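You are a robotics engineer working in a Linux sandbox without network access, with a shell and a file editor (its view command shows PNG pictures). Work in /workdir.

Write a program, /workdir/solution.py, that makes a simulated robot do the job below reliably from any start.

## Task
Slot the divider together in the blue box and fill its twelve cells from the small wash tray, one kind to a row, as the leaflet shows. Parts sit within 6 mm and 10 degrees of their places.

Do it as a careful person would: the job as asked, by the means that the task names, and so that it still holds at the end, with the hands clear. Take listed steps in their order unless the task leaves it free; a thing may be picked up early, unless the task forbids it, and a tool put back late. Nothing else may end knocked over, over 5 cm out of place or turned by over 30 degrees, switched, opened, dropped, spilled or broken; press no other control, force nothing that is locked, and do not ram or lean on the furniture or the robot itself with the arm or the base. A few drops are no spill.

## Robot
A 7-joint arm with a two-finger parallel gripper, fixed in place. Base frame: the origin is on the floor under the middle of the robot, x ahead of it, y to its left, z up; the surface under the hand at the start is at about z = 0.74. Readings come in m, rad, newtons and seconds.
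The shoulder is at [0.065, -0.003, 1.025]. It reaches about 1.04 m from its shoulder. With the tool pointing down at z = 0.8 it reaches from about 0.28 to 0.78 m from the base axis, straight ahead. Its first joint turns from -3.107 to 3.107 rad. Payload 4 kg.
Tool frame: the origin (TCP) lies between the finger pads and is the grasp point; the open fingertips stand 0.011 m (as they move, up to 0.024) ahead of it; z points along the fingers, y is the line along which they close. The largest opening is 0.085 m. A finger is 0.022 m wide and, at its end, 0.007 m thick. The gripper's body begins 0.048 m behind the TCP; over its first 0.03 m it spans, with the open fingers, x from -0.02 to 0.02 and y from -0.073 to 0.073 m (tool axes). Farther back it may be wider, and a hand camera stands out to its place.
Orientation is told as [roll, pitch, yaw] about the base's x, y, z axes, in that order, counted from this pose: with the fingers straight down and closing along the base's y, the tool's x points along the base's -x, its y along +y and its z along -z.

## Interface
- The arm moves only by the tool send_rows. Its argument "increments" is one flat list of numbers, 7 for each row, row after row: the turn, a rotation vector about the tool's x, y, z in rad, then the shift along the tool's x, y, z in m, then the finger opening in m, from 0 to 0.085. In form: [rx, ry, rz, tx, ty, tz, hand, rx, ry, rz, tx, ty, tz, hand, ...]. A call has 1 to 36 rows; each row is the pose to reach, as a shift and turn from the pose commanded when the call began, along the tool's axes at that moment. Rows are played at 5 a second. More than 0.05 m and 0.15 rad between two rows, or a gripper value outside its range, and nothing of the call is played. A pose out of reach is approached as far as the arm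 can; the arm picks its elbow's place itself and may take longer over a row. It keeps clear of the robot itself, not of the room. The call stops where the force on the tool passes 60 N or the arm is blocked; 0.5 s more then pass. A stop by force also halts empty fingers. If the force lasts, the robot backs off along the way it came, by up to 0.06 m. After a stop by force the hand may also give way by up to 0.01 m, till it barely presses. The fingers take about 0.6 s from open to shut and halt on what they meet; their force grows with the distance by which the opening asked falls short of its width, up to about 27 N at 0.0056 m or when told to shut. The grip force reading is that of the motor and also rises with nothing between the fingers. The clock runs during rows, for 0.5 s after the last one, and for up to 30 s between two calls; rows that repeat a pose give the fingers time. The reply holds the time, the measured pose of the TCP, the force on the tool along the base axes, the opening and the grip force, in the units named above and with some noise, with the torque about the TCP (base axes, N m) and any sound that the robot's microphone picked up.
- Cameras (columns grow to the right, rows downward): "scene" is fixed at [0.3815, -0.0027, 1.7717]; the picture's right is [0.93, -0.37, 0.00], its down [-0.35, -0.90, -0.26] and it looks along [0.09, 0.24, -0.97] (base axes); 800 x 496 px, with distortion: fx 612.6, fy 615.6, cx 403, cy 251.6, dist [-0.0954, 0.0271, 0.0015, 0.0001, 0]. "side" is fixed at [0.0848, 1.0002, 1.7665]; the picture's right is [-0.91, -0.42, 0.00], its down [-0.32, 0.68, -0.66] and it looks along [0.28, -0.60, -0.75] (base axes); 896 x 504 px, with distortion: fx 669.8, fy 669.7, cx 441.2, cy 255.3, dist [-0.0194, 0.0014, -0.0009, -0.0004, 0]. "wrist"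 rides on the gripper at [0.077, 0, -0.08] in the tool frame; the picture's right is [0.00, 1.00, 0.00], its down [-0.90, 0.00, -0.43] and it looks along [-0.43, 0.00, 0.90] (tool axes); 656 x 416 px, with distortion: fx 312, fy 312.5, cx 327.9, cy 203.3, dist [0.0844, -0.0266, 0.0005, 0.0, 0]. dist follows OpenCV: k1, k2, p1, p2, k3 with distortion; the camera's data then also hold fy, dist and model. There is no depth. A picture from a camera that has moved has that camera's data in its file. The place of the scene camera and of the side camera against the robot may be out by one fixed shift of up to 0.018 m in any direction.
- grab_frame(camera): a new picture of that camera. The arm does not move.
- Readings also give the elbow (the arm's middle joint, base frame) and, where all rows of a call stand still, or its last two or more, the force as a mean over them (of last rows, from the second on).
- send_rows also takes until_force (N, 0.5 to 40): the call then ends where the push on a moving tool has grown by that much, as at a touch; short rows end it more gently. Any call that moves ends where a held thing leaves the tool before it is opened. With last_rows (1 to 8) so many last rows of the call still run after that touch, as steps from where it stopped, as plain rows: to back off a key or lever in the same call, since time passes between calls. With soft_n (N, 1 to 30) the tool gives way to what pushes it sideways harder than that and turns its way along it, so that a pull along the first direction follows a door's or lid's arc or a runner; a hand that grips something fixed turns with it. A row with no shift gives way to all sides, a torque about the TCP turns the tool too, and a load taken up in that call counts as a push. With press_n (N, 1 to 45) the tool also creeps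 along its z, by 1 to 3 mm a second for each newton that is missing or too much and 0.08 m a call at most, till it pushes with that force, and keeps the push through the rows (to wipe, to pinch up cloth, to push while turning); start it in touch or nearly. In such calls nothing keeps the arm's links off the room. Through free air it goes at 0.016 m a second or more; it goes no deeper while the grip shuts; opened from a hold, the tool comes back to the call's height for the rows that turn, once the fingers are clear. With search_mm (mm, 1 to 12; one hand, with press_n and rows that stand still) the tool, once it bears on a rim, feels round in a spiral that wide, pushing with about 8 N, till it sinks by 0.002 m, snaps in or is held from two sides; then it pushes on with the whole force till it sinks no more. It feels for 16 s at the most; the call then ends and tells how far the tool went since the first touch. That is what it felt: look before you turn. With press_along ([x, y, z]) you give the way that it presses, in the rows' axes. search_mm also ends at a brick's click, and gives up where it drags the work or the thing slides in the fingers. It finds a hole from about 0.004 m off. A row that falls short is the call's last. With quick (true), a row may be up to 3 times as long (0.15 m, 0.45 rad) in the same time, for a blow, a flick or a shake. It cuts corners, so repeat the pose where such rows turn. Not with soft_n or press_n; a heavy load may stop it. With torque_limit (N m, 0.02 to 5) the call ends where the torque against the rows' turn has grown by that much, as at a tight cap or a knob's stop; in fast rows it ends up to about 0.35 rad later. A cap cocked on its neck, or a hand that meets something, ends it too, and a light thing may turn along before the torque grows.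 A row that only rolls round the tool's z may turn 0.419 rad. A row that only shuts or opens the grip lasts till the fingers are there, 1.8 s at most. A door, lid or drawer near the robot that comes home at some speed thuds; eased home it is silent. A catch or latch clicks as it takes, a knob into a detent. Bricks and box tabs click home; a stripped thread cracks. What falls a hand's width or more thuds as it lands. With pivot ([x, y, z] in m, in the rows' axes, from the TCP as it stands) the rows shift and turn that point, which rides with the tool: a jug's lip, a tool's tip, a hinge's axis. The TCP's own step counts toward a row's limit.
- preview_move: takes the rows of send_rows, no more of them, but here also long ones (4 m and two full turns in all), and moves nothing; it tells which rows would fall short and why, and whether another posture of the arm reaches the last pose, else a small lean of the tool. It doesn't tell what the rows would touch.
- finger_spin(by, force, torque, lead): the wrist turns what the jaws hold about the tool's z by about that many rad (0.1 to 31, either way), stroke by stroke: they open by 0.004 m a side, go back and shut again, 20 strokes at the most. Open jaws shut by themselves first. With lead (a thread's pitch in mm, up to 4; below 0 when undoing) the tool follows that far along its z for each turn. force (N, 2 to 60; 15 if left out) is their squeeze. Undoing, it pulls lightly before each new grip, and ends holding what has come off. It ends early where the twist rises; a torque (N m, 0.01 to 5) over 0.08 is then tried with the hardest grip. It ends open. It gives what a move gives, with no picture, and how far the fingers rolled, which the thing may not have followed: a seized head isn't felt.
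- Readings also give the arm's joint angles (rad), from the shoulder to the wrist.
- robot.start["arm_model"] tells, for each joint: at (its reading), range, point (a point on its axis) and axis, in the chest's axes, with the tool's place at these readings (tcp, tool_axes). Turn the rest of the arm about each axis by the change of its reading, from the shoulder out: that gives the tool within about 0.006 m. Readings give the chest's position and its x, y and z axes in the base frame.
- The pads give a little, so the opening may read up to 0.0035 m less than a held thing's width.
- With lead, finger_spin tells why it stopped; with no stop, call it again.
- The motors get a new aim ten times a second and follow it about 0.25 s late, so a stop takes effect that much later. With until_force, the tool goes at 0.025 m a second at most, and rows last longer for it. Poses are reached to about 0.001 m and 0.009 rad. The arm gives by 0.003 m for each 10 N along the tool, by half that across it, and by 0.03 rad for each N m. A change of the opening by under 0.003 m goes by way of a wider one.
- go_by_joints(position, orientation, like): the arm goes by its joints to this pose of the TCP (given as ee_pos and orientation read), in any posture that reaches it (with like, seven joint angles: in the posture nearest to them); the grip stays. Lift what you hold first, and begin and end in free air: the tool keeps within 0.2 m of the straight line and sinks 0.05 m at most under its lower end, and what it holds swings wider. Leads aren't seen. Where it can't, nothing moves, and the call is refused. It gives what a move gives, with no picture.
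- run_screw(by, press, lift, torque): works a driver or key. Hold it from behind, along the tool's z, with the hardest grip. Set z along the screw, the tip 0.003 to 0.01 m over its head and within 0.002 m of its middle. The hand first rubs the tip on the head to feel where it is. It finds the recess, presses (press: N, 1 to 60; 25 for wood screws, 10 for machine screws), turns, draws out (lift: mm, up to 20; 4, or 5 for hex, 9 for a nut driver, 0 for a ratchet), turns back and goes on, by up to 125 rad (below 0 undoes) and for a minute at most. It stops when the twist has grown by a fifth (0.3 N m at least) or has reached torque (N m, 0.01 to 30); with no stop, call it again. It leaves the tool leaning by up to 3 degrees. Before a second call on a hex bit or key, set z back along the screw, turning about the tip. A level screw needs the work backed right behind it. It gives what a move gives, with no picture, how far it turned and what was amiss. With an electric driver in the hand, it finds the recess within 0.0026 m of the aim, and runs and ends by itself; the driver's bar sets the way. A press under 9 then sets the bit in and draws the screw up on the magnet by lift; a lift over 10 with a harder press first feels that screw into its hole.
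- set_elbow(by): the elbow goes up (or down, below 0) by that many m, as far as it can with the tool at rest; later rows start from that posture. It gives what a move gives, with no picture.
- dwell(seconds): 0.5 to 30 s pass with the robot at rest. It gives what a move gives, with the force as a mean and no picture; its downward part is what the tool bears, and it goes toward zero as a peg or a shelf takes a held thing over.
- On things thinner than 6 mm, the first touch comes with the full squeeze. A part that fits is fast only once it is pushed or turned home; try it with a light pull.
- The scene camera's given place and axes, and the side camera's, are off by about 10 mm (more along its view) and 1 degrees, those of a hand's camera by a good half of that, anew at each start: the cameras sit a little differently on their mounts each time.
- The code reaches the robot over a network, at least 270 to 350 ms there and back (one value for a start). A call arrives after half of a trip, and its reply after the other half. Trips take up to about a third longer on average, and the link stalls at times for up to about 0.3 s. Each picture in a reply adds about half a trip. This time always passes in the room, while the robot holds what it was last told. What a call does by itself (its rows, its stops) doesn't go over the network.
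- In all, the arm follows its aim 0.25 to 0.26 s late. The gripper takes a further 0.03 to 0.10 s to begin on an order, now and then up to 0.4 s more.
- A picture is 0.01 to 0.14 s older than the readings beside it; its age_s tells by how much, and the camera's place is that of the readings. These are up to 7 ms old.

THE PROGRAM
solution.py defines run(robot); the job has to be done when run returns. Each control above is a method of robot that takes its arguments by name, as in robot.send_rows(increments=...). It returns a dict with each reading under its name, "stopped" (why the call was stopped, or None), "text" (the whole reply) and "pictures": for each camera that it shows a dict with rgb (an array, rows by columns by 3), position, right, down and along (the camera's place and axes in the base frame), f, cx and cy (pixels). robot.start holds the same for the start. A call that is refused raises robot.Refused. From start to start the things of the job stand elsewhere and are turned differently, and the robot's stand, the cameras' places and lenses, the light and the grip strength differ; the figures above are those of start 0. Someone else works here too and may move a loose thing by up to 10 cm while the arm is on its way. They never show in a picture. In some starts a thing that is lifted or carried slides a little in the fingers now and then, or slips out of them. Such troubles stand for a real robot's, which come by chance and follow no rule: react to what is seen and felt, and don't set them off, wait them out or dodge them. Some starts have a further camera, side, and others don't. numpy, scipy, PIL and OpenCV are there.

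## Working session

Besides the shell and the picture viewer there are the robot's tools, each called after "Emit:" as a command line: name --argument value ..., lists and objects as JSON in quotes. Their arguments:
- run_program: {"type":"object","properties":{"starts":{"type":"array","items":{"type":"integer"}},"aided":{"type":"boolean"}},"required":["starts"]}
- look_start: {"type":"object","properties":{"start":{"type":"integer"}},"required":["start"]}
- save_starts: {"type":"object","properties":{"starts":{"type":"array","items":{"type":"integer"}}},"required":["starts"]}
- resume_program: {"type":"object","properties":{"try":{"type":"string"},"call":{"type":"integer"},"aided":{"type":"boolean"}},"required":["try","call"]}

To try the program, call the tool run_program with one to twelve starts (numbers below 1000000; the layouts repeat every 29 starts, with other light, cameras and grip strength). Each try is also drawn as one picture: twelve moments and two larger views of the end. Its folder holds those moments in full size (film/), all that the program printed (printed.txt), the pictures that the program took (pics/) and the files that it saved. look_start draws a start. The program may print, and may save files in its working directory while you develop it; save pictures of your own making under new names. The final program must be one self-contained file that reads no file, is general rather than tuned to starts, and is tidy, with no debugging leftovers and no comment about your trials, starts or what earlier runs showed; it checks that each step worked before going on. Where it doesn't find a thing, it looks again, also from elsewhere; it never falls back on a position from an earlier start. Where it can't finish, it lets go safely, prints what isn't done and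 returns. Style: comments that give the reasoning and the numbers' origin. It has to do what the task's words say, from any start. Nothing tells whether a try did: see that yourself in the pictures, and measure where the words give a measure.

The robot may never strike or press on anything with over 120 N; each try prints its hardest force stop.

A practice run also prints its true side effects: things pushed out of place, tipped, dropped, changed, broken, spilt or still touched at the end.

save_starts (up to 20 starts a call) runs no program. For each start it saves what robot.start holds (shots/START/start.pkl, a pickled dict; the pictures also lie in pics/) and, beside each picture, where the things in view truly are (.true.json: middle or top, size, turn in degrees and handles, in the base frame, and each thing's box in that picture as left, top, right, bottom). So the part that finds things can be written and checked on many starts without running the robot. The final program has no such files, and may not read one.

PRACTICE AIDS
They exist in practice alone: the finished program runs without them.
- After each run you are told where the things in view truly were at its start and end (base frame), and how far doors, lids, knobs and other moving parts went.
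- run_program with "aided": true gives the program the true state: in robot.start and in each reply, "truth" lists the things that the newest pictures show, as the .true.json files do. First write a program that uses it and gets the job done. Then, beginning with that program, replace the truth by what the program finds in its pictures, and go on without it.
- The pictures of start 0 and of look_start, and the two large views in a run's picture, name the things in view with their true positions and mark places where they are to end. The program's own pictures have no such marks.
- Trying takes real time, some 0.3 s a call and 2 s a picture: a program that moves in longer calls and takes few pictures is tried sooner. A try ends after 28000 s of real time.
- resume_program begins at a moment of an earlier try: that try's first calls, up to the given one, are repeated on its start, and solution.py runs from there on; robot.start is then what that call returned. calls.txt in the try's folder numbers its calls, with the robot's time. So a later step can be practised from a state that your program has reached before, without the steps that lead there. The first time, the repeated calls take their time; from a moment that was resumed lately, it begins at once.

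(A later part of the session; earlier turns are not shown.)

View /tmp/m.png

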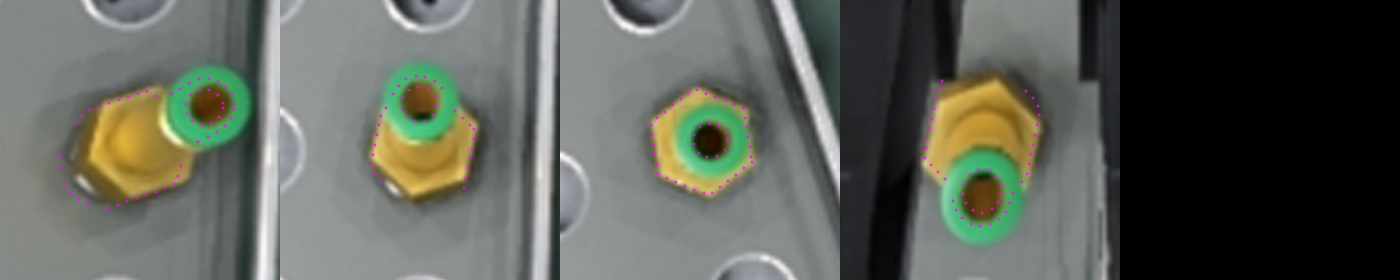

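```bash
cd /workdir && cat build.sh drop.sh ed.py && wc -l src/*.py && cat src/a_geom.py src/b_arm.py src/c_move.py
```

```text
cat src/[a-w]_*.py src/x_debug.py $@ > solution.py
echo "
KINDS=$1; WHERE=$2; SEED=${3:-0}" > /tmp/cfg.py; sh build.sh /tmp/cfg.py src/x_drop.py; python -c "import solution"
def sub(f,a,b,new):
    s=open(f).read(); i=s.index(a); j=s.index(b,i) if b else len(s); open(f,'w').write(s[:i]+new+s[j:])
def rep(f,a,b):
    s=open(f).read(); assert a in s,(f,a); open(f,'w').write(s.replace(a,b))
A,B,C,D,E,F,G,H=['/workdir/src/'+n+'.py' for n in 'a_geom b_arm c_move d_edges e_things f_find g_plan h_job'.split()]
   78 src/a_geom.py
   64 src/b_arm.py
  197 src/c_move.py
   81 src/d_edges.py
  192 src/e_things.py
  285 src/f_find.py
  310 src/g_plan.py
  469 src/h_job.py
   42 src/x_collect.py
   40 src/x_debug.py
   45 src/x_drop.py
   12 src/x_exp.py
   81 src/x_fast.py
   89 src/x_proto.py
   11 src/x_res.py
 1996 total
import collections
import contextlib
import functools
import itertools

import cv2
import numpy as np
from scipy import ndimage
from scipy.optimize import least_squares
from scipy.spatial.transform import Rotation

UP = np.array([0.0, 0.0, 1.0])
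FINGERS_DOWN = np.diag([-1.0, 1.0, -1.0])
DEG = np.pi / 180


def turn(vector):
    return Rotation.from_rotvec(vector).as_matrix()


def turn_vector(matrix):
    return Rotation.from_matrix(matrix).as_rotvec()


def about_z(angle):
    c, s = np.cos(angle), np.sin(angle)
    return np.array([[c, -s, 0.0], [s, c, 0.0], [0.0, 0.0, 1.0]])


def heading(angle):
    return np.array([np.cos(angle), np.sin(angle), 0.0])


def unit(v):
    return v / np.linalg.norm(v, axis=-1, keepdims=True)


def wrap(angle, period=2 * np.pi):
    return (angle + period / 2) % period - period / 2


class View:
    def __init__(self, picture, fix=np.zeros(6)):
        self.rgb = np.ascontiguousarray(picture["rgb"])
        self.height, self.width = self.rgb.shape[:2]
        self.focal = np.array([picture["f"], picture.get("fy", picture["f"])])
        self.centre = np.array([picture["cx"], picture["cy"]])
        self.dist = np.array(picture.get("dist", np.zeros(5)), float)
        self.p0 = np.array(picture["position"], float)
        u, _, vt = np.linalg.svd(np.c_[picture["right"], picture["down"], picture["along"]])
        self.R0 = u @ vt
        self.correct(fix)

    def correct(self, fix):
        self.p = self.p0 + self.R0 @ fix[:3]
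        self.R = self.R0 @ turn(fix[3:6])
        return self

    def project(self, points):
        q = (np.asarray(points) - self.p) @ self.R
        depth = np.maximum(q[..., 2], 1e-3)
        x, y = np.clip(q[..., 0] / depth, -1.5, 1.5), np.clip(q[..., 1] / depth, -1.2, 1.2)
        k1, k2, p1, p2, k3 = self.dist
        r2 = x * x + y * y
        gain = 1 + r2 * (k1 + r2 * (k2 + r2 * k3))
        u = x * gain + 2 * p1 * x * y + p2 * (r2 + 2 * x * x)
        v = y * gain + 2 * p2 * x * y + p1 * (r2 + 2 * y * y)
        return np.stack([u, v], -1) * self.focal + self.centre

    def rays(self, pixels):
        pixels = np.asarray(pixels, float)
        flat = ((pixels - self.centre) / self.focal).reshape(-1, 1, 2)
        n = cv2.undistortPointsIter(flat, np.eye(3), self.dist, None, None, (3, 20, 1e-9))[:, 0]
        return (unit(np.c_[n, np.ones(len(n))]) @ self.R.T).reshape(*pixels.shape[:-1], 3)

    def on_level(self, pixels, z):
        rays = self.rays(pixels)
        return self.p + rays * ((z - self.p[2]) / np.minimum(rays[..., 2:], -1e-3))


BENCH_Z = 0.74
SHOULDER = np.array([0.06, 0.0, 1.025])
UPPER_ARM, FOREARM, HAND_LENGTH = 0.4208, 0.3143, 0.3095
CAMERA_AT = np.array([0.077, 0.0, -0.08])
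CAMERA_ALONG = np.array([-0.43, 0.0, 0.903])


def tool_axes(yaw, tilt=(0.0, 0.0, 0.0)):
    return about_z(yaw) @ turn(tilt) @ FINGERS_DOWN


def posture(p, R):
    wrist = p - HAND_LENGTH * R[:, 2] - SHOULDER
    span = np.linalg.norm(wrist)
    d = np.clip(span, 0.12, UPPER_ARM + FOREARM - 1e-4)
    q1 = np.arctan2(wrist[1], wrist[0])
    q4 = np.pi - np.arccos((UPPER_ARM**2 + FOREARM**2 - d * d) / (2 * UPPER_ARM * FOREARM))
    q2 = np.arccos(wrist[2] / span) - np.arccos((UPPER_ARM**2 + d * d - FOREARM**2) / (2 * UPPER_ARM * d))
    c, s = np.cos(q2 + q4), np.sin(q2 + q4)
    M = (about_z(q1) @ np.array([[c, 0, s], [0, 1, 0], [-s, 0, c]])).T @ R
    q5 = -np.arctan2(M[1, 2], M[0, 2])
    q6 = np.arccos(np.clip(M[2, 2], -1, 1))
    q7 = wrap(np.pi - np.arctan2(M[2, 1], -M[2, 0]))
    return np.array([q1, q2, 0.0, q4, q5, q6, q7]), span


def pose_of(q):
    upper, fore = (about_z(q[0]) @ turn([0, bend, 0]) for bend in (q[1], q[1] + q[3]))
    R = fore @ about_z(-q[4]) @ turn([0, q[5], 0]) @ about_z(np.pi - q[6])
    return SHOULDER + UPPER_ARM * upper[:, 2] + FOREARM * fore[:, 2] + HAND_LENGTH * R[:, 2], R


def chroma(view):
    f = np.log(view.rgb.astype(np.float32) + 10)
    return f[..., 0] - f[..., 1], f[..., 2] - f[..., 1]


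def is_bench(a, b):
    return (a < -0.13) & (a > -0.55) & (abs(b) < 0.15) & (a + b < -0.17)


def find_bench(views):
    points = []
    for view in views:
        a, b = (cv2.blur(c, (3, 3)) for c in chroma(view))
        mask = is_bench(a, b).astype(np.uint8)
        mask = cv2.morphologyEx(mask, cv2.MORPH_OPEN, np.ones((5, 5)))
        n, labels, stats, _ = cv2.connectedComponentsWithStats(mask)
        big = (stats[:, 4] > 600) & (np.arange(n) > 0)
        rows, cols = np.nonzero(big[labels][::2, ::2])
        if len(rows):
            points.append(view.on_level(np.c_[cols, rows] * 2.0, BENCH_Z))
    points = np.vstack(points)
    points = points[np.hypot(points[:, 0], points[:, 1]) < 1.3]
    hull = cv2.convexHull(points[:, :2].astype(np.float32))[:, 0]
    middle = np.arctan2(*points.mean(0)[1::-1])
    angles = middle + np.arange(-90, 90, 0.25) * DEG
    depth = np.ptp(hull @ np.array([np.cos(angles), np.sin(angles)]), axis=0)
    yaw = angles[depth.argmin()] - np.pi / 2
    local = points @ about_z(yaw)
    corner = about_z(yaw) @ [np.percentile(local[:, 0], 99.8), np.percentile(local[:, 1], 0.3), BENCH_Z]
    return corner, yaw, depth.min()


class Trouble(Exception):
    pass


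class Solid:
    def __init__(self, p, R, half, is_round=False):
        self.p, self.R, self.half, self.is_round = np.asarray(p, float), R, np.asarray(half, float), is_round
        self.size = np.linalg.norm(half)

    def distance(self, points):
        q = abs((points - self.p) @ self.R)
        if self.is_round:
            q = np.stack([np.hypot(q[..., 0], q[..., 1]), q[..., 2]], -1) - self.half[1:]
        else:
            q = q - self.half
        return np.linalg.norm(np.maximum(q, 0), axis=-1) + np.minimum(q.max(-1), 0)


def tip_ahead(opening):
    return 0.024 - 0.94 * (0.057 - np.sqrt(0.057**2 - (opening / 2 - 0.005) ** 2))


def shell(low, high, step=0.012):
    axes = [np.linspace(a, b, int(np.ceil((b - a) / step)) + 1) for a, b in zip(low, high)]
    grid = np.array(list(itertools.product(*axes)))
    return grid[(np.isclose(grid, low) | np.isclose(grid, high)).any(1)]


HAND_BODY = np.vstack([
    shell([-0.02, -0.07, -0.10], [0.02, 0.07, -0.048]),
    shell([-0.04, -0.04, -0.15], [0.04, 0.04, -0.078], 0.02),
    shell([-0.07, -0.027, -0.128], [-0.04, 0.027, -0.075], 0.018),
    shell([0.058, -0.022, -0.12], [0.105, 0.022, -0.07], 0.016),
    shell([0.04, -0.047, -0.19], [0.092, 0.047, -0.138], 0.026)])


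@functools.lru_cache(None)
def finger_points(opening):
    back = np.r_[0:0.04:0.005, 0.04:0.071:0.01]
    thick = np.interp(back, [0, 0.02, 0.037, 0.05, 0.07], [0.007, 0.009, 0.016, 0.03, 0.045])
    wide = np.where(back < 0.045, 0.011, 0.02)
    z = tip_ahead(opening) - back
    return np.vstack([np.c_[wide * x, side * np.minimum(opening / 2 + thick * y, 0.073), z]
                      for side in (-1, 1) for x in np.linspace(-1, 1, 6) for y in (0, 0.5, 1)])


def near_to(solids, points, distance):
    middle = points.mean(0)
    spread = np.linalg.norm(points - middle, axis=1).max()
    return [s for s in solids if np.linalg.norm(s.p - middle) < s.size + spread + distance
            and s.distance(middle) < spread + distance]


def gap_to(solids, points, radius=0.0):
    return min([s.distance(points).min() for s in near_to(solids, points, radius + 0.04)] + [radius + 0.04]) - radius


def elbow_place(p, R):
    q, _ = posture(p, R)
    return SHOULDER + UPPER_ARM * (np.sin(q[1]) * heading(q[0]) + np.cos(q[1]) * UP)


def arm_points(p, R):
    wrist, elbow = p - HAND_LENGTH * R[:, 2], elbow_place(p, R)
    return np.linspace([p - 0.17 * R[:, 2], wrist, elbow], [wrist, elbow, SHOULDER], 7).reshape(-1, 3)


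def body_gap(solids, p, R):
    return min(gap_to(solids, HAND_BODY @ R.T + p), gap_to(solids, arm_points(p, R), 0.06))


def finger_gap(solids, p, R, opening):
    return gap_to(solids, finger_points(opening) @ R.T + p)


def reachable(p, R, slack=0.0):
    q, span = posture(p, R)
    return (span < 0.727 + 0.02 * slack and q[3] < 2.42 + 0.3 * slack and abs(q[4]) < 2.0 + slack
            and 0.3 - slack / 2 < q[5] < 1.9 + slack / 2 and abs(q[6]) < 2.4 + slack)


def yaw_and_tilt(R):
    axis = np.cross(-UP, R[:, 2])
    size = np.linalg.norm(axis)
    tilt = axis * np.arctan2(size, -R[2, 2]) / max(size, 1e-12)
    flat = turn(-tilt) @ R @ FINGERS_DOWN
    yaw = np.arctan2(flat[1, 0], flat[0, 0])
    return yaw, about_z(-yaw) @ tilt


def between(start, end, step=0.04, swing=0.13):
    (p0, R0), (p1, R1) = start, end
    (yaw0, tilt0), (yaw1, tilt1) = yaw_and_tilt(R0), yaw_and_tilt(R1)
    bearing0, bearing1 = (np.arctan2(p[1], p[0] - SHOULDER[0]) - np.pi for p in (p0, p1))
    by = wrap(yaw1 - bearing1) + bearing1 - wrap(yaw0 - bearing0) - bearing0
    if abs(wrap(by)) < 0.05:
        by = wrap(by)
    n = int(max(np.linalg.norm(p1 - p0) / step, (abs(by) + np.linalg.norm(tilt1 - tilt0)) / swing)) + 1
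    return [(p0 + (p1 - p0) * t, tool_axes(yaw0 + by * t, tilt0 + (tilt1 - tilt0) * t))
            for t in np.arange(1, n + 1) / n]


def swing_between(start, end):
    q0, q1 = posture(*start)[0], posture(*end)[0]
    n = int(abs(q1 - q0) @ [0.9, 0.9, 0, 0.6, 0.3, 0.3, 0.3] / 0.04) + 1
    return [pose_of(q) for q in np.linspace(q0, q1, n + 1)[1:-1]] + [end]


def within_reach(p, R):
    q, span = posture(p, R)
    lean = np.clip((span - 0.726) / HAND_LENGTH * 1.1, 0, 3 * DEG)
    return p, turn(lean * heading(q[0] - np.pi / 2)) @ R


def raised(pose, height):
    return within_reach(pose[0] + height * UP, pose[1])


def backed_off(pose, distance):
    p, R = pose
    return within_reach(p + distance * unit(UP - R[2, 1] * R[:, 1]), R)


class Arm:
    def __init__(self, robot):
        self.robot = robot
        self.note(robot.start)
        self.aim = (self.p, self.R)
        self.opening = float(np.clip(self.width, 0, 0.085))

    def note(self, reply):
        self.reply = reply
        self.p = np.array(reply["ee_pos"], float)
        self.R = Rotation.from_euler("xyz", reply["orientation"]).as_matrix() @ FINGERS_DOWN
        self.width = reply["gripper_width"]
        self.force = np.array(reply["ft_force"], float)
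        self.joints = np.array(reply["joint angles"], float)

    def play(self, poses, opening=None, **options):
        openings = np.broadcast_to(self.opening if opening is None else opening, len(poses))
        self.opening = openings[-1]
        for first in range(0, len(poses), 36):
            chunk = poses[first:first + 36]
            p0, R0 = self.aim
            rows = [[*turn_vector(R0.T @ R), *((p - p0) @ R0), hand] for (p, R), hand in zip(chunk, openings[first:])]
            self.note(self.robot.send_rows(increments=np.ravel(rows).tolist(), **options))
            self.aim = chunk[-1]
            say('   play', len(chunk), options or '', 't', self.reply['time_s'], 'err', (self.p - self.aim[0]) * 1e3, turn_vector(self.R @ self.aim[1].T) * 1e3, 'z', self.p[2], 'F', self.force, 'w', self.width, (self.reply['stopped'] or '')[:50])  #DBG
            if self.reply["stopped"] or np.linalg.norm(self.p - self.aim[0]) > 0.008:
                self.aim = (self.p, self.R)
                return False
        return True

    def move(self, poses, opening=None):
        if not self.play(poses + poses[-1:], opening):
            raise Trouble(self.reply["stopped"] or "the arm fell short of a pose")

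    def rise(self, height):
        self.move(between(self.aim, raised(self.aim, height), 0.02))

    def creep(self, pose, force=4.0, step=0.005):
        return self.play(between(self.aim, pose, step), until_force=force)

    def settle(self, pose):
        if not self.creep(pose):
            return False
        for _ in range(2):
            if np.linalg.norm(self.p - pose[0]) > 0.0008:
                self.aim = (self.p, self.aim[1])
                self.creep(pose)
        return True

    def rest(self, opening=None, sink=0.0):
        self.play([raised(self.aim, -sink)] * 4, opening)
        return np.array(self.reply.get("mean force", self.force)), np.array(self.reply["moment"])

    def tidy_elbow(self):
        for _ in range(2):
            if np.linalg.norm(self.reply["elbow"] - elbow_place(self.p, self.R)) > 0.07:
                with contextlib.suppress(self.robot.Refused):
                    self.note(self.robot.set_elbow(by=0.15))

    def by_joints(self, p, R):
        angles = Rotation.from_matrix(R @ FINGERS_DOWN).as_euler("xyz")
        self.note(self.robot.go_by_joints(position=p.tolist(), orientation=angles.tolist(),
                                          like=posture(p, R)[0].tolist()))
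        self.aim = (p, R)


def eye_pose(target, distance, direction, yaw):
    R = tool_axes(yaw)
    along = unit(R @ CAMERA_ALONG)
    axis = np.cross(along, direction)
    R = turn(axis * np.arctan2(np.linalg.norm(axis), along @ direction) / max(np.linalg.norm(axis), 1e-9)) @ R
    return target - distance * direction - R @ CAMERA_AT, R
```

```bash
cd /workdir && cat src/d_edges.py src/e_things.py
```

```text
BOX_HALF = np.array([0.0855, 0.0645])
BOX_HEIGHT = 0.046


def ramp(values, low, high):
    return np.clip((values - low) / (high - low), 0, 1)


def sample(image, pixels):
    flat = np.asarray(pixels, np.float32).reshape(len(pixels), -1, 2)
    values = cv2.remap(image, flat, None, cv2.INTER_LINEAR, borderMode=cv2.BORDER_CONSTANT)
    return values.reshape(np.shape(pixels)[:-1] + image.shape[2:])


def fill_hull(image, pixels, value):
    hull = cv2.convexHull(np.round(np.reshape(pixels, (-1, 2)) * 16).astype(np.int32))
    cv2.fillConvexPoly(image, hull, value, cv2.LINE_8, 4)


CAMERA_AXES = np.array([[0.0, -0.9028, -0.4301], [1.0, 0.0, 0.0], [0.0, -0.4301, 0.9028]])


class HandView(View):
    def __init__(self, picture, fix, opening):
        super().__init__(picture, fix)
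        self.tints, self.screens = {}, []
        R = self.R0 @ CAMERA_AXES.T
        self.tool = (self.p0 - R @ CAMERA_AT, R)
        hand = np.zeros((self.height, self.width), np.uint8)
        for finger in self.project(finger_points(opening) @ R.T + self.tool[0]).reshape(2, 18, -1, 2):
            for k in range(finger.shape[1] - 1):
                fill_hull(hand, finger[:, k:k + 2], 1)
        self.clear = 1 - cv2.dilate(hand, np.ones((7, 7))).astype(np.float32)

        a, b = (cv2.GaussianBlur(c, (0, 0), 0.7) for c in chroma(self))
        bright = self.rgb.mean(2, dtype=np.float32)
        bench = is_bench(a, b)
        if bench.mean() > 0.03:
            a, b = a - np.median(a[bench]) - 0.27, b - np.median(b[bench])
            bright /= np.median(bright[bench])
        self.red = ramp(a + 0.3 * b, 0.15, 0.4) * ramp(a, 0.15, 0.3)
        self.green = ramp(-a, 0.45, 0.65) * ramp(-b, 0.03, 0.12)
        self.part = np.maximum.reduce([ramp(-b, 0.12, 0.3), self.red, self.green])
        self.brass = self.part - np.maximum(self.red, self.green)
        self.bench = (is_bench(a - 0.06, b) & (bright > 0.35)).astype(np.float32)
        self.white = ramp(bright, 1.1, 1.25) * (1 - self.bench)


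def find_edges(view, inside, pixels, normal, reach, least=4.0):
    steps = np.arange(-reach - 3, reach + 3.1, 0.5)
    grid = pixels[:, None] + steps[:, None] * normal[:, None]
    fall = -2 * ndimage.gaussian_filter1d(sample(inside, grid), 2.0, axis=1, order=1, mode="nearest")
    clear = ndimage.minimum_filter1d(sample(view.clear, grid), 9, axis=1) > 0.99
    rows, best = np.arange(len(pixels)), fall[:, 6:-6].argmax(1) + 6
    before, peak, after = (fall[rows, best + k] for k in (-1, 0, 1))
    offset = steps[best] + 0.25 * (after - before) / np.maximum(2 * peak - before - after, 1e-6)
    found = (peak > least) & (peak >= np.maximum(before, after)) & clear[rows, best] & clear[:, len(steps) // 2]
    return found, pixels + offset[:, None] * normal


def blueness(view):
    a, b = chroma(view)
    return np.clip(b, 0.0, 0.6) + np.clip(-a - 0.3, 0, 0.4) * (b > 0)


def spot_box(view):
    mask = cv2.morphologyEx((blueness(view) * view.clear > 0.4).astype(np.uint8), cv2.MORPH_OPEN, np.ones((2, 2)))
    mask = cv2.morphologyEx(mask, cv2.MORPH_CLOSE, np.ones((15, 15)))
    found = []
    for contour in cv2.findContours(mask, cv2.RETR_EXTERNAL, cv2.CHAIN_APPROX_NONE)[0]:
        if len(contour) > 100:
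            flat = view.on_level(cv2.convexHull(contour)[:, 0], BENCH_Z + BOX_HEIGHT)[:, :2].astype(np.float32)
            centre, size, angle = cv2.minAreaRect(flat)
            misfit = np.abs(np.sort(size)[::-1] - 2 * BOX_HALF - 0.004).max()
            if misfit < 0.018 and cv2.contourArea(flat) > 0.85 * size[0] * size[1]:
                found.append((misfit, [*centre, (angle + 90 * (size[0] < size[1])) * DEG]))
    return np.array(min(found)[1]) if found else None


TINTS = {"blue": (-0.5, -0.5, 1.0), "brass": (0.8, 0.2, -1.0), "red": (1.0, -1.0, 0.0),
         "green": (-1.0, 1.0, 0.0), "white": (1.0, -0.5, 0.0), "dark": (-0.4, -0.4, 0.0)}


def tint(view, colour):
    if colour not in view.tints:
        view.tints[colour] = view.rgb.astype(np.float32) @ np.array(TINTS[colour], np.float32)
    return view.tints[colour]


def prism(radius, low, high, sides=24):
    angles = (np.arange(sides) + 0.5) * 2 * np.pi / sides
    return np.array([[radius * np.cos(a), radius * np.sin(a), z] for z in (low, high) for a in angles])


def block(half_x, half_y, low, high):
    return np.array(list(itertools.product((-half_x, half_x), (-half_y, half_y), (low, high))))


HEX_RADIUS = 0.0173
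PROFILES = {
    "hose tail": [(0.012, 0.001, 0.014, "brass"), (HEX_RADIUS, 0.014, 0.024, "brass"), (0.008, 0.024, 0.060, "brass")],
    "red nipple": [(0.012, 0.001, 0.014, "brass"), (HEX_RADIUS, 0.014, 0.024, "brass"), (0.0095, 0.024, 0.04, "brass"), (0.0115, 0.04, 0.058, "red")],
    "green coupling": [(0.012, 0.001, 0.014, "brass"), (HEX_RADIUS, 0.014, 0.024, "brass"), (0.0105, 0.024, 0.049, "brass"), (0.0107, 0.052, 0.055, "green")]}
STRIP_HALF = {"long strip": 0.0815, "short strip": 0.0605}
STRIP_HEIGHT, STRIP_THICK = 0.038, 0.003
SHAPES = {kind: [(prism(r, low, high, 6 if r == HEX_RADIUS else 24), colour) for r, low, high, colour in profile]
          for kind, profile in PROFILES.items()}
SHAPES.update({kind: [(np.vstack([block(half, STRIP_THICK / 2, 0.002, STRIP_HEIGHT - 0.002),
                                  block(half - 0.002, STRIP_THICK / 2, 0, STRIP_HEIGHT)]), "brass")]
               for kind, half in STRIP_HALF.items()})
SHAPES["box"] = [(block(*BOX_HALF, 0.002, BOX_HEIGHT - 0.0012), "blue")]
BORES = {"hose tail": [(prism(0.005, 0.0599, 0.06), "dark")]}
BOARD_HALF, BOARD_HEIGHT = 0.21, 0.297
BORDERS = {"bench": ([(0, 0.5, 0), (0, 0, 0), (-1.2, 0, 0)], "green"),
           "board": ([(BOARD_HALF, 0, 0.2), (BOARD_HALF, 0, 0), (-BOARD_HALF, 0, 0), (-BOARD_HALF, 0, 0.2)], "white")}


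class Thing:
    def __init__(self, kind, p, R):
        self.kind, self.p, self.R = kind, np.array(p, float), R

    def at(self, local):
        return np.asarray(local) @ self.R.T + self.p

    def local(self, points):
        return (points - self.p) @ self.R

    def moved(self, x):
        middle = self.middle
        return Thing(self.kind, middle + x[:3] + turn(x[3:6]) @ (self.p - middle), turn(x[3:6]) @ self.R)

    def carried(self, p, R):
        return Thing(self.kind, p + R @ self.p, R @ self.R)

    def seen_from(self, p, R):
        return Thing(self.kind, (self.p - p) @ R, R.T @ self.R)

    def corners(self):
        return self.at(np.vstack([corners for corners, _ in SHAPES[self.kind]]))

    def points(self):
        corners = self.corners()
        if self.kind in STRIP_HALF:
            return np.linspace(corners[:4], corners[4:8], 25).reshape(-1, 3)
        return corners

    def solids(self):
        if self.kind in PROFILES:
            return [Solid(self.at([0, 0, (low + high) / 2]), self.R, [r, r, (high - low) / 2], True)
                    for r, low, high, _ in PROFILES[self.kind]]
        if self.kind in STRIP_HALF:
            half = [STRIP_HALF[self.kind], STRIP_THICK / 2, STRIP_HEIGHT / 2]
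            return [Solid(self.at([0, 0, half[2]]), self.R, half)]
        if self.kind == "board":
            return [Solid(self.at([0, 0.03, 0.1]), self.R, [BOARD_HALF, 0.03, BOARD_HEIGHT - 0.1])]
        (x, y), z, wall = BOX_HALF, BOX_HEIGHT / 2, 0.0015
        return ([Solid(self.at([side * (x - wall), 0, z]), self.R, [wall, y, z]) for side in (-1, 1)]
                + [Solid(self.at([0, side * (y - wall), z]), self.R, [x, wall, z]) for side in (-1, 1)])

    @property
    def middle(self):
        return self.at([0, 0, 0.022])

    @property
    def yaw(self):
        return np.arctan2(self.R[1, 0], self.R[0, 0])

    @property
    def lean(self):
        return np.arccos(np.clip(self.R[2, 2], -1, 1))


def hull_sides(pixels):
    order = cv2.convexHull(pixels.astype(np.float32), returnPoints=False)[:, 0]
    side = np.roll(pixels[order], -1, axis=0) - pixels[order]
    return order, np.linalg.norm(side, axis=1), unit(np.c_[side[:, 1], -side[:, 0]] + 1e-12)


def screened(view, points, solids):
    sight = points + np.arange(0.002, 0.06, 0.002)[:, None, None] * unit(view.p - points)
    hidden = np.zeros(len(points), bool)
    for solid in near_to(solids, sight.reshape(-1, 3), 0):
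        hidden |= (solid.distance(sight) < 0).any(0)
    return hidden


def border(view, thing):
    corners, colour = BORDERS[thing.kind]
    sides = np.linspace(corners[:-1], corners[1:], 121)
    points, onward = sides[:-1].reshape(-1, 3), sides[1:].reshape(-1, 3)
    pixels = view.project(thing.at(points))
    along = unit(view.project(thing.at(onward)) - pixels + 1e-9)
    return points, pixels, np.c_[along[:, 1], -along[:, 0]], colour


def outline(view, thing, fine=True):
    if thing.kind in BORDERS:
        yield border(view, thing)
        return
    pieces = []
    for corners, colour in SHAPES[thing.kind] + BORES.get(thing.kind, []):
        pixels = view.project(thing.at(corners))
        order, length, normal = hull_sides(pixels)
        depth = np.linalg.norm(thing.at(corners.mean(0)) - view.p)
        pieces.append((corners[order], pixels[order], length, normal, colour, depth))
    for piece in pieces:
        corners, _, length, normal, colour, depth = piece
        run = np.r_[0, np.cumsum(length)]
        where = np.interp(np.arange(0, run[-1], max(2.5, run[-1] / 300)), run, np.arange(len(run)))
        side, share = where.astype(int), (where % 1)[:, None]
        points = corners[side] * (1 - share) + np.roll(corners, -1, axis=0)[side] * share
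        pixels = view.project(thing.at(points))
        free = points[:, 2] > (corners[:, 2].max() - 1e-4 if fine and thing.kind == "box" else -1)
        for other in pieces:
            if other is not piece and (colour == "brass" or other[5] < depth):
                free &= np.einsum("nkc,kc->nk", pixels[:, None] - other[1], other[3]).max(1) > 1.5
        if view.screens:
            free &= ~screened(view, thing.at(points), view.screens)
        if free.any():
            yield points[free], pixels[free], normal[side][free], colour


def match_outline(view, thing, reach):
    matches = []
    for points, pixels, normal, colour in outline(view, thing, fine=reach < 8):
        found, edge = find_edges(view, tint(view, colour), pixels, normal, reach)
        matches.append(np.c_[points, edge, normal][found])
    return np.vstack(matches) if matches else np.zeros((0, 7))


def misses(view, thing, match):
    return np.sum((view.project(thing.at(match[:, :3])) - match[:, 3:5]) * match[:, 5:], 1)


def refine(thing, views, freedom, reaches=(8, 4, 3)):
    """freedom: rows of one-sigma moves"""
    x = np.zeros(len(freedom))
    for reach in reaches:
        matches = [match_outline(view, thing.moved(x @ freedom), reach) for view in views]
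        scale = reach / 6

        def residuals(x):
            trial = thing.moved(x @ freedom)
            miss = np.concatenate([misses(v, trial, m) for v, m in zip(views, matches)])
            return np.r_[scale * np.sign(miss) * np.sqrt(np.log1p((miss / scale) ** 2)), 0.5 * x]
        x = least_squares(residuals, x, ftol=1e-4, max_nfev=15).x
    return thing.moved(x @ freedom)


def agreement(thing, views):
    good = sum(np.sum(abs(misses(v, thing, match_outline(v, thing, 3))) < 1.2) for v in views)
    seen = sum(np.sum(sample(v.clear, pixels) > 0.99) for v in views for _, pixels, _, _ in outline(v, thing))
    return good / max(seen, 20)


def freedom(shift, rise, yaw, lean=0.0):
    spread = np.array([shift, shift, rise, lean, lean, yaw])
    return np.diag(spread)[spread > 0]


def calibrate(box, views):
    x = np.zeros(9)
    free = freedom(0.01, 0, 0.01)
    for reach in (20, 10, 4, 3):
        matches = [match_outline(v.correct(x[3:] * 0.01), box.moved(x[:3] @ free), reach) for v in views]

        def residuals(x):
            trial = box.moved(x[:3] @ free)
            return np.concatenate([misses(v.correct(x[3:] * 0.01), trial, m) for v, m in zip(views, matches)])
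        x = least_squares(residuals, x, loss="cauchy", f_scale=reach / 8, ftol=1e-5).x
    return box.moved(x[:3] @ free), x[3:] * 0.01
```

```bash
cd /workdir && cat src/f_find.py
```

```text
CELL = 0.002
MAP_LENGTH = 1.3
BOARD_LEAN = 28 * DEG


def plan_grid(bench, height=0.0, step=CELL):
    x, y = np.meshgrid(np.arange(-MAP_LENGTH, 0, step), np.arange(0, 0.55, step))
    return bench.at(np.dstack([x, y, np.full(x.shape, height)]))


def sightings(views, points, mask, boards=()):
    values = []
    for view in views:
        pixels = view.project(points)
        seen = sample(view.clear, pixels) > 0.99
        for board in boards:
            eye, local = board.local(view.p), board.local(points)
            behind = local[..., 1] * eye[1] < 0
            through = eye + (local - eye) * (eye[1] / np.where(behind, eye[1] - local[..., 1], 1))[..., None]
            seen &= ~(behind & (abs(through[..., 0]) < BOARD_HALF + 0.005) & (through[..., 2] < BOARD_HEIGHT))
        values.append(np.ma.array(sample(getattr(view, mask), pixels), mask=~seen))
    return np.ma.stack(values)


def respond(plan, pattern, angles):
    turned = (ndimage.rotate(pattern, -angle / DEG, reshape=False, order=1) for angle in angles)
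    return np.array([cv2.filter2D(plan.astype(np.float32), -1, t, borderType=cv2.BORDER_CONSTANT) for t in turned])


def find_boards(bench, views):
    grid = plan_grid(bench, step=0.005)
    white, bare = (sightings(views, grid, mask).mean(0).filled(0) for mask in ("white", "bench"))
    pattern = np.zeros((121, 121), np.float32)
    pattern[54:66, 12:109] = -1
    pattern[60:66, 18:103] = 1
    angles = np.arange(-30, 31, 3) * DEG
    scores = respond(white - bare, pattern / abs(pattern).sum(), angles)
    scores[:, :55] = 0
    boards = []
    while scores.max() > 0.4:
        k, row, col = np.unravel_index(scores.argmax(), scores.shape)
        board = Thing("board", grid[row, col], about_z(bench.yaw + angles[k]) @ turn([-BOARD_LEAN, 0, 0]))
        boards.append(refine(board, views, freedom(0.01, 0, 0.05), (16, 8, 4)))
        scores[:, :, max(col - 80, 0):col + 80] = 0
    return boards


def silhouette(view, things, margin=0):
    mask = np.zeros((view.height, view.width), np.uint8)
    for thing in things:
        for corners, _ in SHAPES[thing.kind]:
            fill_hull(mask, view.project(thing.at(corners)), 1)
    return cv2.dilate(mask, np.ones((2 * margin + 1,) * 2)).astype(np.float32)


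def explain(views, things):
    for view in views:
        view.open = view.clear * (1 - silhouette(view, things, 1) * view.part)
        view.news = view.open * view.part


def overlap(thing, views):
    total = area = 0.0
    for view in views:
        pieces = sorted(SHAPES[thing.kind], key=lambda s: -np.linalg.norm(thing.at(s[0].mean(0)) - view.p))
        hulls = [view.project(thing.at(corners)) for corners, _ in pieces]
        low, high = (np.clip(f(np.vstack(hulls), 0) + k, 0, [view.width, view.height]).astype(int)
                     for f, k in ((np.min, -1), (np.max, 2)))
        if (high - low).min() < 2:
            continue
        window = np.s_[low[1]:high[1], low[0]:high[0]]
        label = np.zeros((high - low)[::-1], np.uint8)
        for k, hull in enumerate(hulls):
            fill_hull(label, hull - low, k + 1)
        weight = view.open[window] * (1000 * np.linalg.norm(thing.p - view.p) / view.focal[0]) ** 2
        for k, (_, colour) in enumerate(pieces):
            vote = view.part[window] + getattr(view, colour)[window] - (0.6 if thing.kind in STRIP_HALF else 1.1)
            total += np.sum((weight * vote)[label == k + 1])
        area += np.sum(weight[label > 0])
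    return total, total / max(area, 500)


def climb(thing, views, steps):
    best = overlap(thing, views)[0]
    for scale in (1, 1, 0.5, 0.25):
        for step in np.vstack([steps, -steps]) * scale:
            for _ in range(8):
                trial = thing.moved(np.r_[thing.R @ step[:3], thing.R @ step[3:]])
                score = overlap(trial, views)[0]
                if score <= best:
                    break
                thing, best = trial, score
    return thing


def hex_contrast(part, view, spins):
    corners = np.array([prism(HEX_RADIUS, 0.014, 0.024, 6) @ about_z(-spin) for spin in spins])
    along = corners[:, [1, 2, 3, 4, 5, 0, 7, 8, 9, 10, 11, 6]] - corners
    points = np.hstack([corners + share * along for share in np.linspace(0.1, 0.9, 6)])
    along = np.tile(along, (1, 6, 1))
    sight = part.local(view.p) - points
    seen = (np.sum(np.cross(along, UP) * sight, 2) > 0) | (sight[..., 2] * (points[..., 2] - 0.019) > 0)
    others = view.screens + [solid for solid in part.solids() if solid.half[0] < HEX_RADIUS]
    pixels = view.project(part.at(points))
    seen &= sample(view.clear, pixels) > 0.99
    if seen.sum(1).min() < 4:
        return np.zeros(len(spins))
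    seen[seen] = ~screened(view, part.at(points[seen]), others)
    across = 0.7 * unit(view.project(part.at(points + 0.05 * along)) - pixels)[..., ::-1] * [1, -1]
    image = cv2.GaussianBlur(view.rgb.astype(np.float32), (0, 0), 0.6)
    scores = []
    for shift in itertools.product(np.arange(-2, 2.1, 0.5), repeat=2):
        step = np.linalg.norm(sample(image, pixels + shift + across) - sample(image, pixels + shift - across), axis=2)
        scores.append(np.sum(np.sqrt(step) * seen, 1) / np.maximum(seen.sum(1), 4))
    return np.max(scores, 0) * seen.mean()


def turn_to_hex(part, views, span=30):
    spins = np.linspace(-span, span, 31) * DEG
    scores = ndimage.gaussian_filter1d(sum(hex_contrast(part, view, spins) for view in views), 0.8)
    return Thing(part.kind, part.p, part.R @ about_z(spins[np.argmax(scores - 1e-6 * abs(spins))]))


def sharpen(part, views, free, reaches=(6, 3)):
    part = refine(part, views, free, reaches)
    if part.kind in STRIP_HALF:
        return part
    return turn_to_hex(refine(turn_to_hex(part, views), views, free, (3,)), views, 10)


def facing(views, point):
    return [v for v in views if sample(v.clear, v.project(point)[None])[0] > 0.99]


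def standing_guesses(bench, views, boards, box):
    grid = plan_grid(bench)
    seen = np.ma.concatenate([sightings(views, grid + z * UP, "part", boards) for z in (0.038, 0.046)])
    plan = seen.mean(0).filled(0) * (abs(box.local(grid)[..., :2]) > BOX_HALF).any(2)
    for board in boards:
        local = board.local(grid + 0.042 * UP)
        plan[(abs(local[..., 0]) < BOARD_HALF) & (local[..., 1] > -0.01)] = 0

    line = np.zeros((61, 61))
    line[[26, 30, 34], 2:-2] = np.c_[[-0.5, 1, -0.5]] / 57
    angles = np.arange(0, 180, 1.5) * DEG
    scores = respond(plan, line, angles)
    best, which = scores.max(0), scores.argmax(0)
    strips = []
    while best.max() > 0.3:
        peak = np.unravel_index(best.argmax(), best.shape)
        foot, R = grid[peak] + 0.012 * UP, about_z(bench.yaw + angles[which[peak]])
        strips.append([Thing(kind, foot, R) for kind in STRIP_HALF])
        off = abs((grid - foot) @ R)
        best[(off < [0.11, 0.02, 1]).all(2)] = 0
        plan[(off < [0.11, 0.004, 1]).all(2)] *= 0.5

    best = ndimage.gaussian_filter(plan, 4) - 0.5 * ndimage.gaussian_filter(plan, 8)
    peaks = (best > 0.28) & (best == ndimage.maximum_filter(best, 15))
    feet = grid[peaks][np.argsort(-best[peaks])]
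    return [[Thing(kind, foot, np.eye(3)) for kind in PROFILES] for foot in feet] + strips


def fit_standing(guesses, views):
    if guesses[0].kind in STRIP_HALF:
        steps = np.diag([0.008, 0.002, 0, 0, 0, 0])[:2]
        fits = [refine(climb(guess, views, steps), views, freedom(0.003, 0, 0.2), (5, 3)) for guess in guesses]
        return max(fits, key=lambda fit: agreement(fit, views) + 0.06 * (fit.kind == "long strip"))
    steps = np.diag([0.008, 0.008, 0, 0, 0, 0])[:2]
    part = max((climb(guess, views, steps) for guess in guesses), key=lambda fit: overlap(fit, views)[0])
    part = sharpen(part, views, freedom(0.003, 0.002, 0.1), (4, 3))
    for level in (BENCH_Z, BENCH_Z + 0.006):
        if abs(part.p[2] - level) < 0.003:
            part.p[2] = level
    return part


def any_way_up(kinds, middle):
    guesses = []
    for kind in kinds:
        leans = (0, 45, 90) if kind in STRIP_HALF else (10, 55, 97, 135, 170)
        for lean, yaw in itertools.product(leans, range(0, 360, 20)):
            R = about_z(yaw * DEG) @ turn([lean * DEG, 0, 0])
            guesses.append(Thing(kind, middle - 0.022 * R[:, 2], R))
    return guesses


def unexplained_spots(bench, views, boards):
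    grid = np.concatenate([plan_grid(bench, z, 0.005)[:, :, None] for z in np.arange(0.003, 0.08, 0.011)], 2)
    part, news = (sightings(views, grid, mask, boards) for mask in ("part", "news"))
    evidence = part.mean(0).filled(0) ** 4 * np.sqrt(news.mean(0).filled(0)) * (part.count(0) >= 2)
    for board in boards:
        local = board.local(grid)
        evidence[(abs(local[..., 0]) < BOARD_HALF) & (local[..., 1] > -0.012)] = 0
    best = ndimage.gaussian_filter(evidence, (2, 2, 0.5), mode="nearest")
    for _ in range(6):
        if best.max() < 0.1:
            return
        middle = grid[np.unravel_index(best.argmax(), best.shape)]
        yield middle
        best[np.linalg.norm((grid - middle)[..., :2], axis=3) < 0.035] = 0


def notch_contrast(strip, views):
    long = strip.kind == "long strip"
    notches = np.array([[x, 0, z + 0.021 * long] for x in ((-0.042, 0, 0.042) if long else (-0.021, 0.021))
                        for z in np.arange(0.003, 0.015, 0.002)])
    total = 0.0
    for view in views:
        pixels = view.project(strip.at(notches + np.array([-0.007, 0, 0.007])[:, None, None] * [1, 0, 0]))
        left, notch, right = sample(view.rgb, pixels).astype(float)
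        unlike = np.minimum(np.linalg.norm(notch - left, axis=1), np.linalg.norm(notch - right, axis=1))
        total += np.sum(unlike * sample(view.clear, pixels).min(0))
    return total


def by_notches(strip, views):
    flipped = Thing(strip.kind, strip.at(STRIP_HEIGHT * UP), strip.R @ np.diag([1, -1, -1]))
    return max(strip, flipped, key=lambda either: notch_contrast(either, views))


def laid_flat(strip, foot, towards):
    face = np.sign(strip.R[2, 1]) * UP
    return Thing(strip.kind, foot + STRIP_THICK / 2 * UP, np.c_[np.cross(face, towards), face, towards])


def at_rest(part):
    if part.lean < 3 * DEG:
        part = Thing(part.kind, part.middle - 0.022 * UP, about_z(part.yaw))
    if part.kind in STRIP_HALF and part.corners()[:, 2].max() < BENCH_Z + 0.007:
        return laid_flat(part, [*part.p[:2], BENCH_Z], unit(part.R[:, 2] * [1, 1, 0]))
    return Thing(part.kind, part.p + max(BENCH_Z - part.corners()[:, 2].min(), 0) * UP, part.R)


def fit_fallen(guesses, views):
    fits = []
    for kind in dict.fromkeys(guess.kind for guess in guesses):
        steps = np.diag([0.016, 0.006, 0.006, 0.3, 0.12, 0.12] if kind in STRIP_HALF else [0.006] * 3 + [0.25, 0.25, 0])
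        best = {}
        for guess in sorted((guess for guess in guesses if guess.kind == kind), key=lambda g: overlap(g, views)[0]):
            best[round(guess.lean, 1)] = guess
        fits += [climb(guess, views, steps[steps.any(1)]) for guess in best.values()]
    fits.sort(key=lambda fit: -overlap(fit, views)[0])
    return best_fit(fits[:5], views)


def best_fit(guesses, views):
    fits = [sharpen(guess, views, freedom(0.003, 0.003, 0.1, 0.1), (8, 6, 4, 3)) for guess in guesses]
    return max(fits, key=lambda fit: agreement(fit, views) * max(overlap(fit, views)[0], 1) ** 0.5)


def is_there(part, views, least):
    score = agreement(part, views)
    return score > least and overlap(part, views)[1] > (0.15 if score < 0.68 else 0.0)


def find_parts(bench, views, boards, box, known, vacant):
    explain(views, known)
    parts = []

    def missing():
        return list(collections.Counter(goal.kind for goal in vacant) - collections.Counter(part.kind for part in parts))

    def take(guesses, fit, least):
        near = facing(views, guesses[0].at([0, 0, 0.025]))
        if near:
            part = fit(guesses, near)
            part.dbg = (agreement(part, near), overlap(part, near)[1])  #DBG
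            if fit is not fit_standing or .35 < part.dbg[0] < .6: say('      try', fit.__name__, part.kind, part.p, part.lean / DEG, np.array(part.dbg))  #DBG
            new = all(np.linalg.norm(part.middle - other.middle) > 0.012 for other in known + parts)
            if new and is_there(part, near, least):
                parts.append(part)
                explain(views, known + parts)

    for guesses in standing_guesses(bench, views, boards, box):
        take(guesses, fit_standing, 0.56)
    for goal in vacant:
        kinds = [kind for kind in missing() if kind == goal.kind or {kind, goal.kind} <= set(PROFILES)]
        if kinds and overlap(goal, views)[1] > 0:
            take([Thing(kind, goal.p, goal.R) for kind in kinds], best_fit, 0.6)
    for middle in unexplained_spots(bench, views, boards) if missing() else ():
        if missing():
            take(any_way_up(missing(), middle), fit_fallen, 0.4)
    return parts
```

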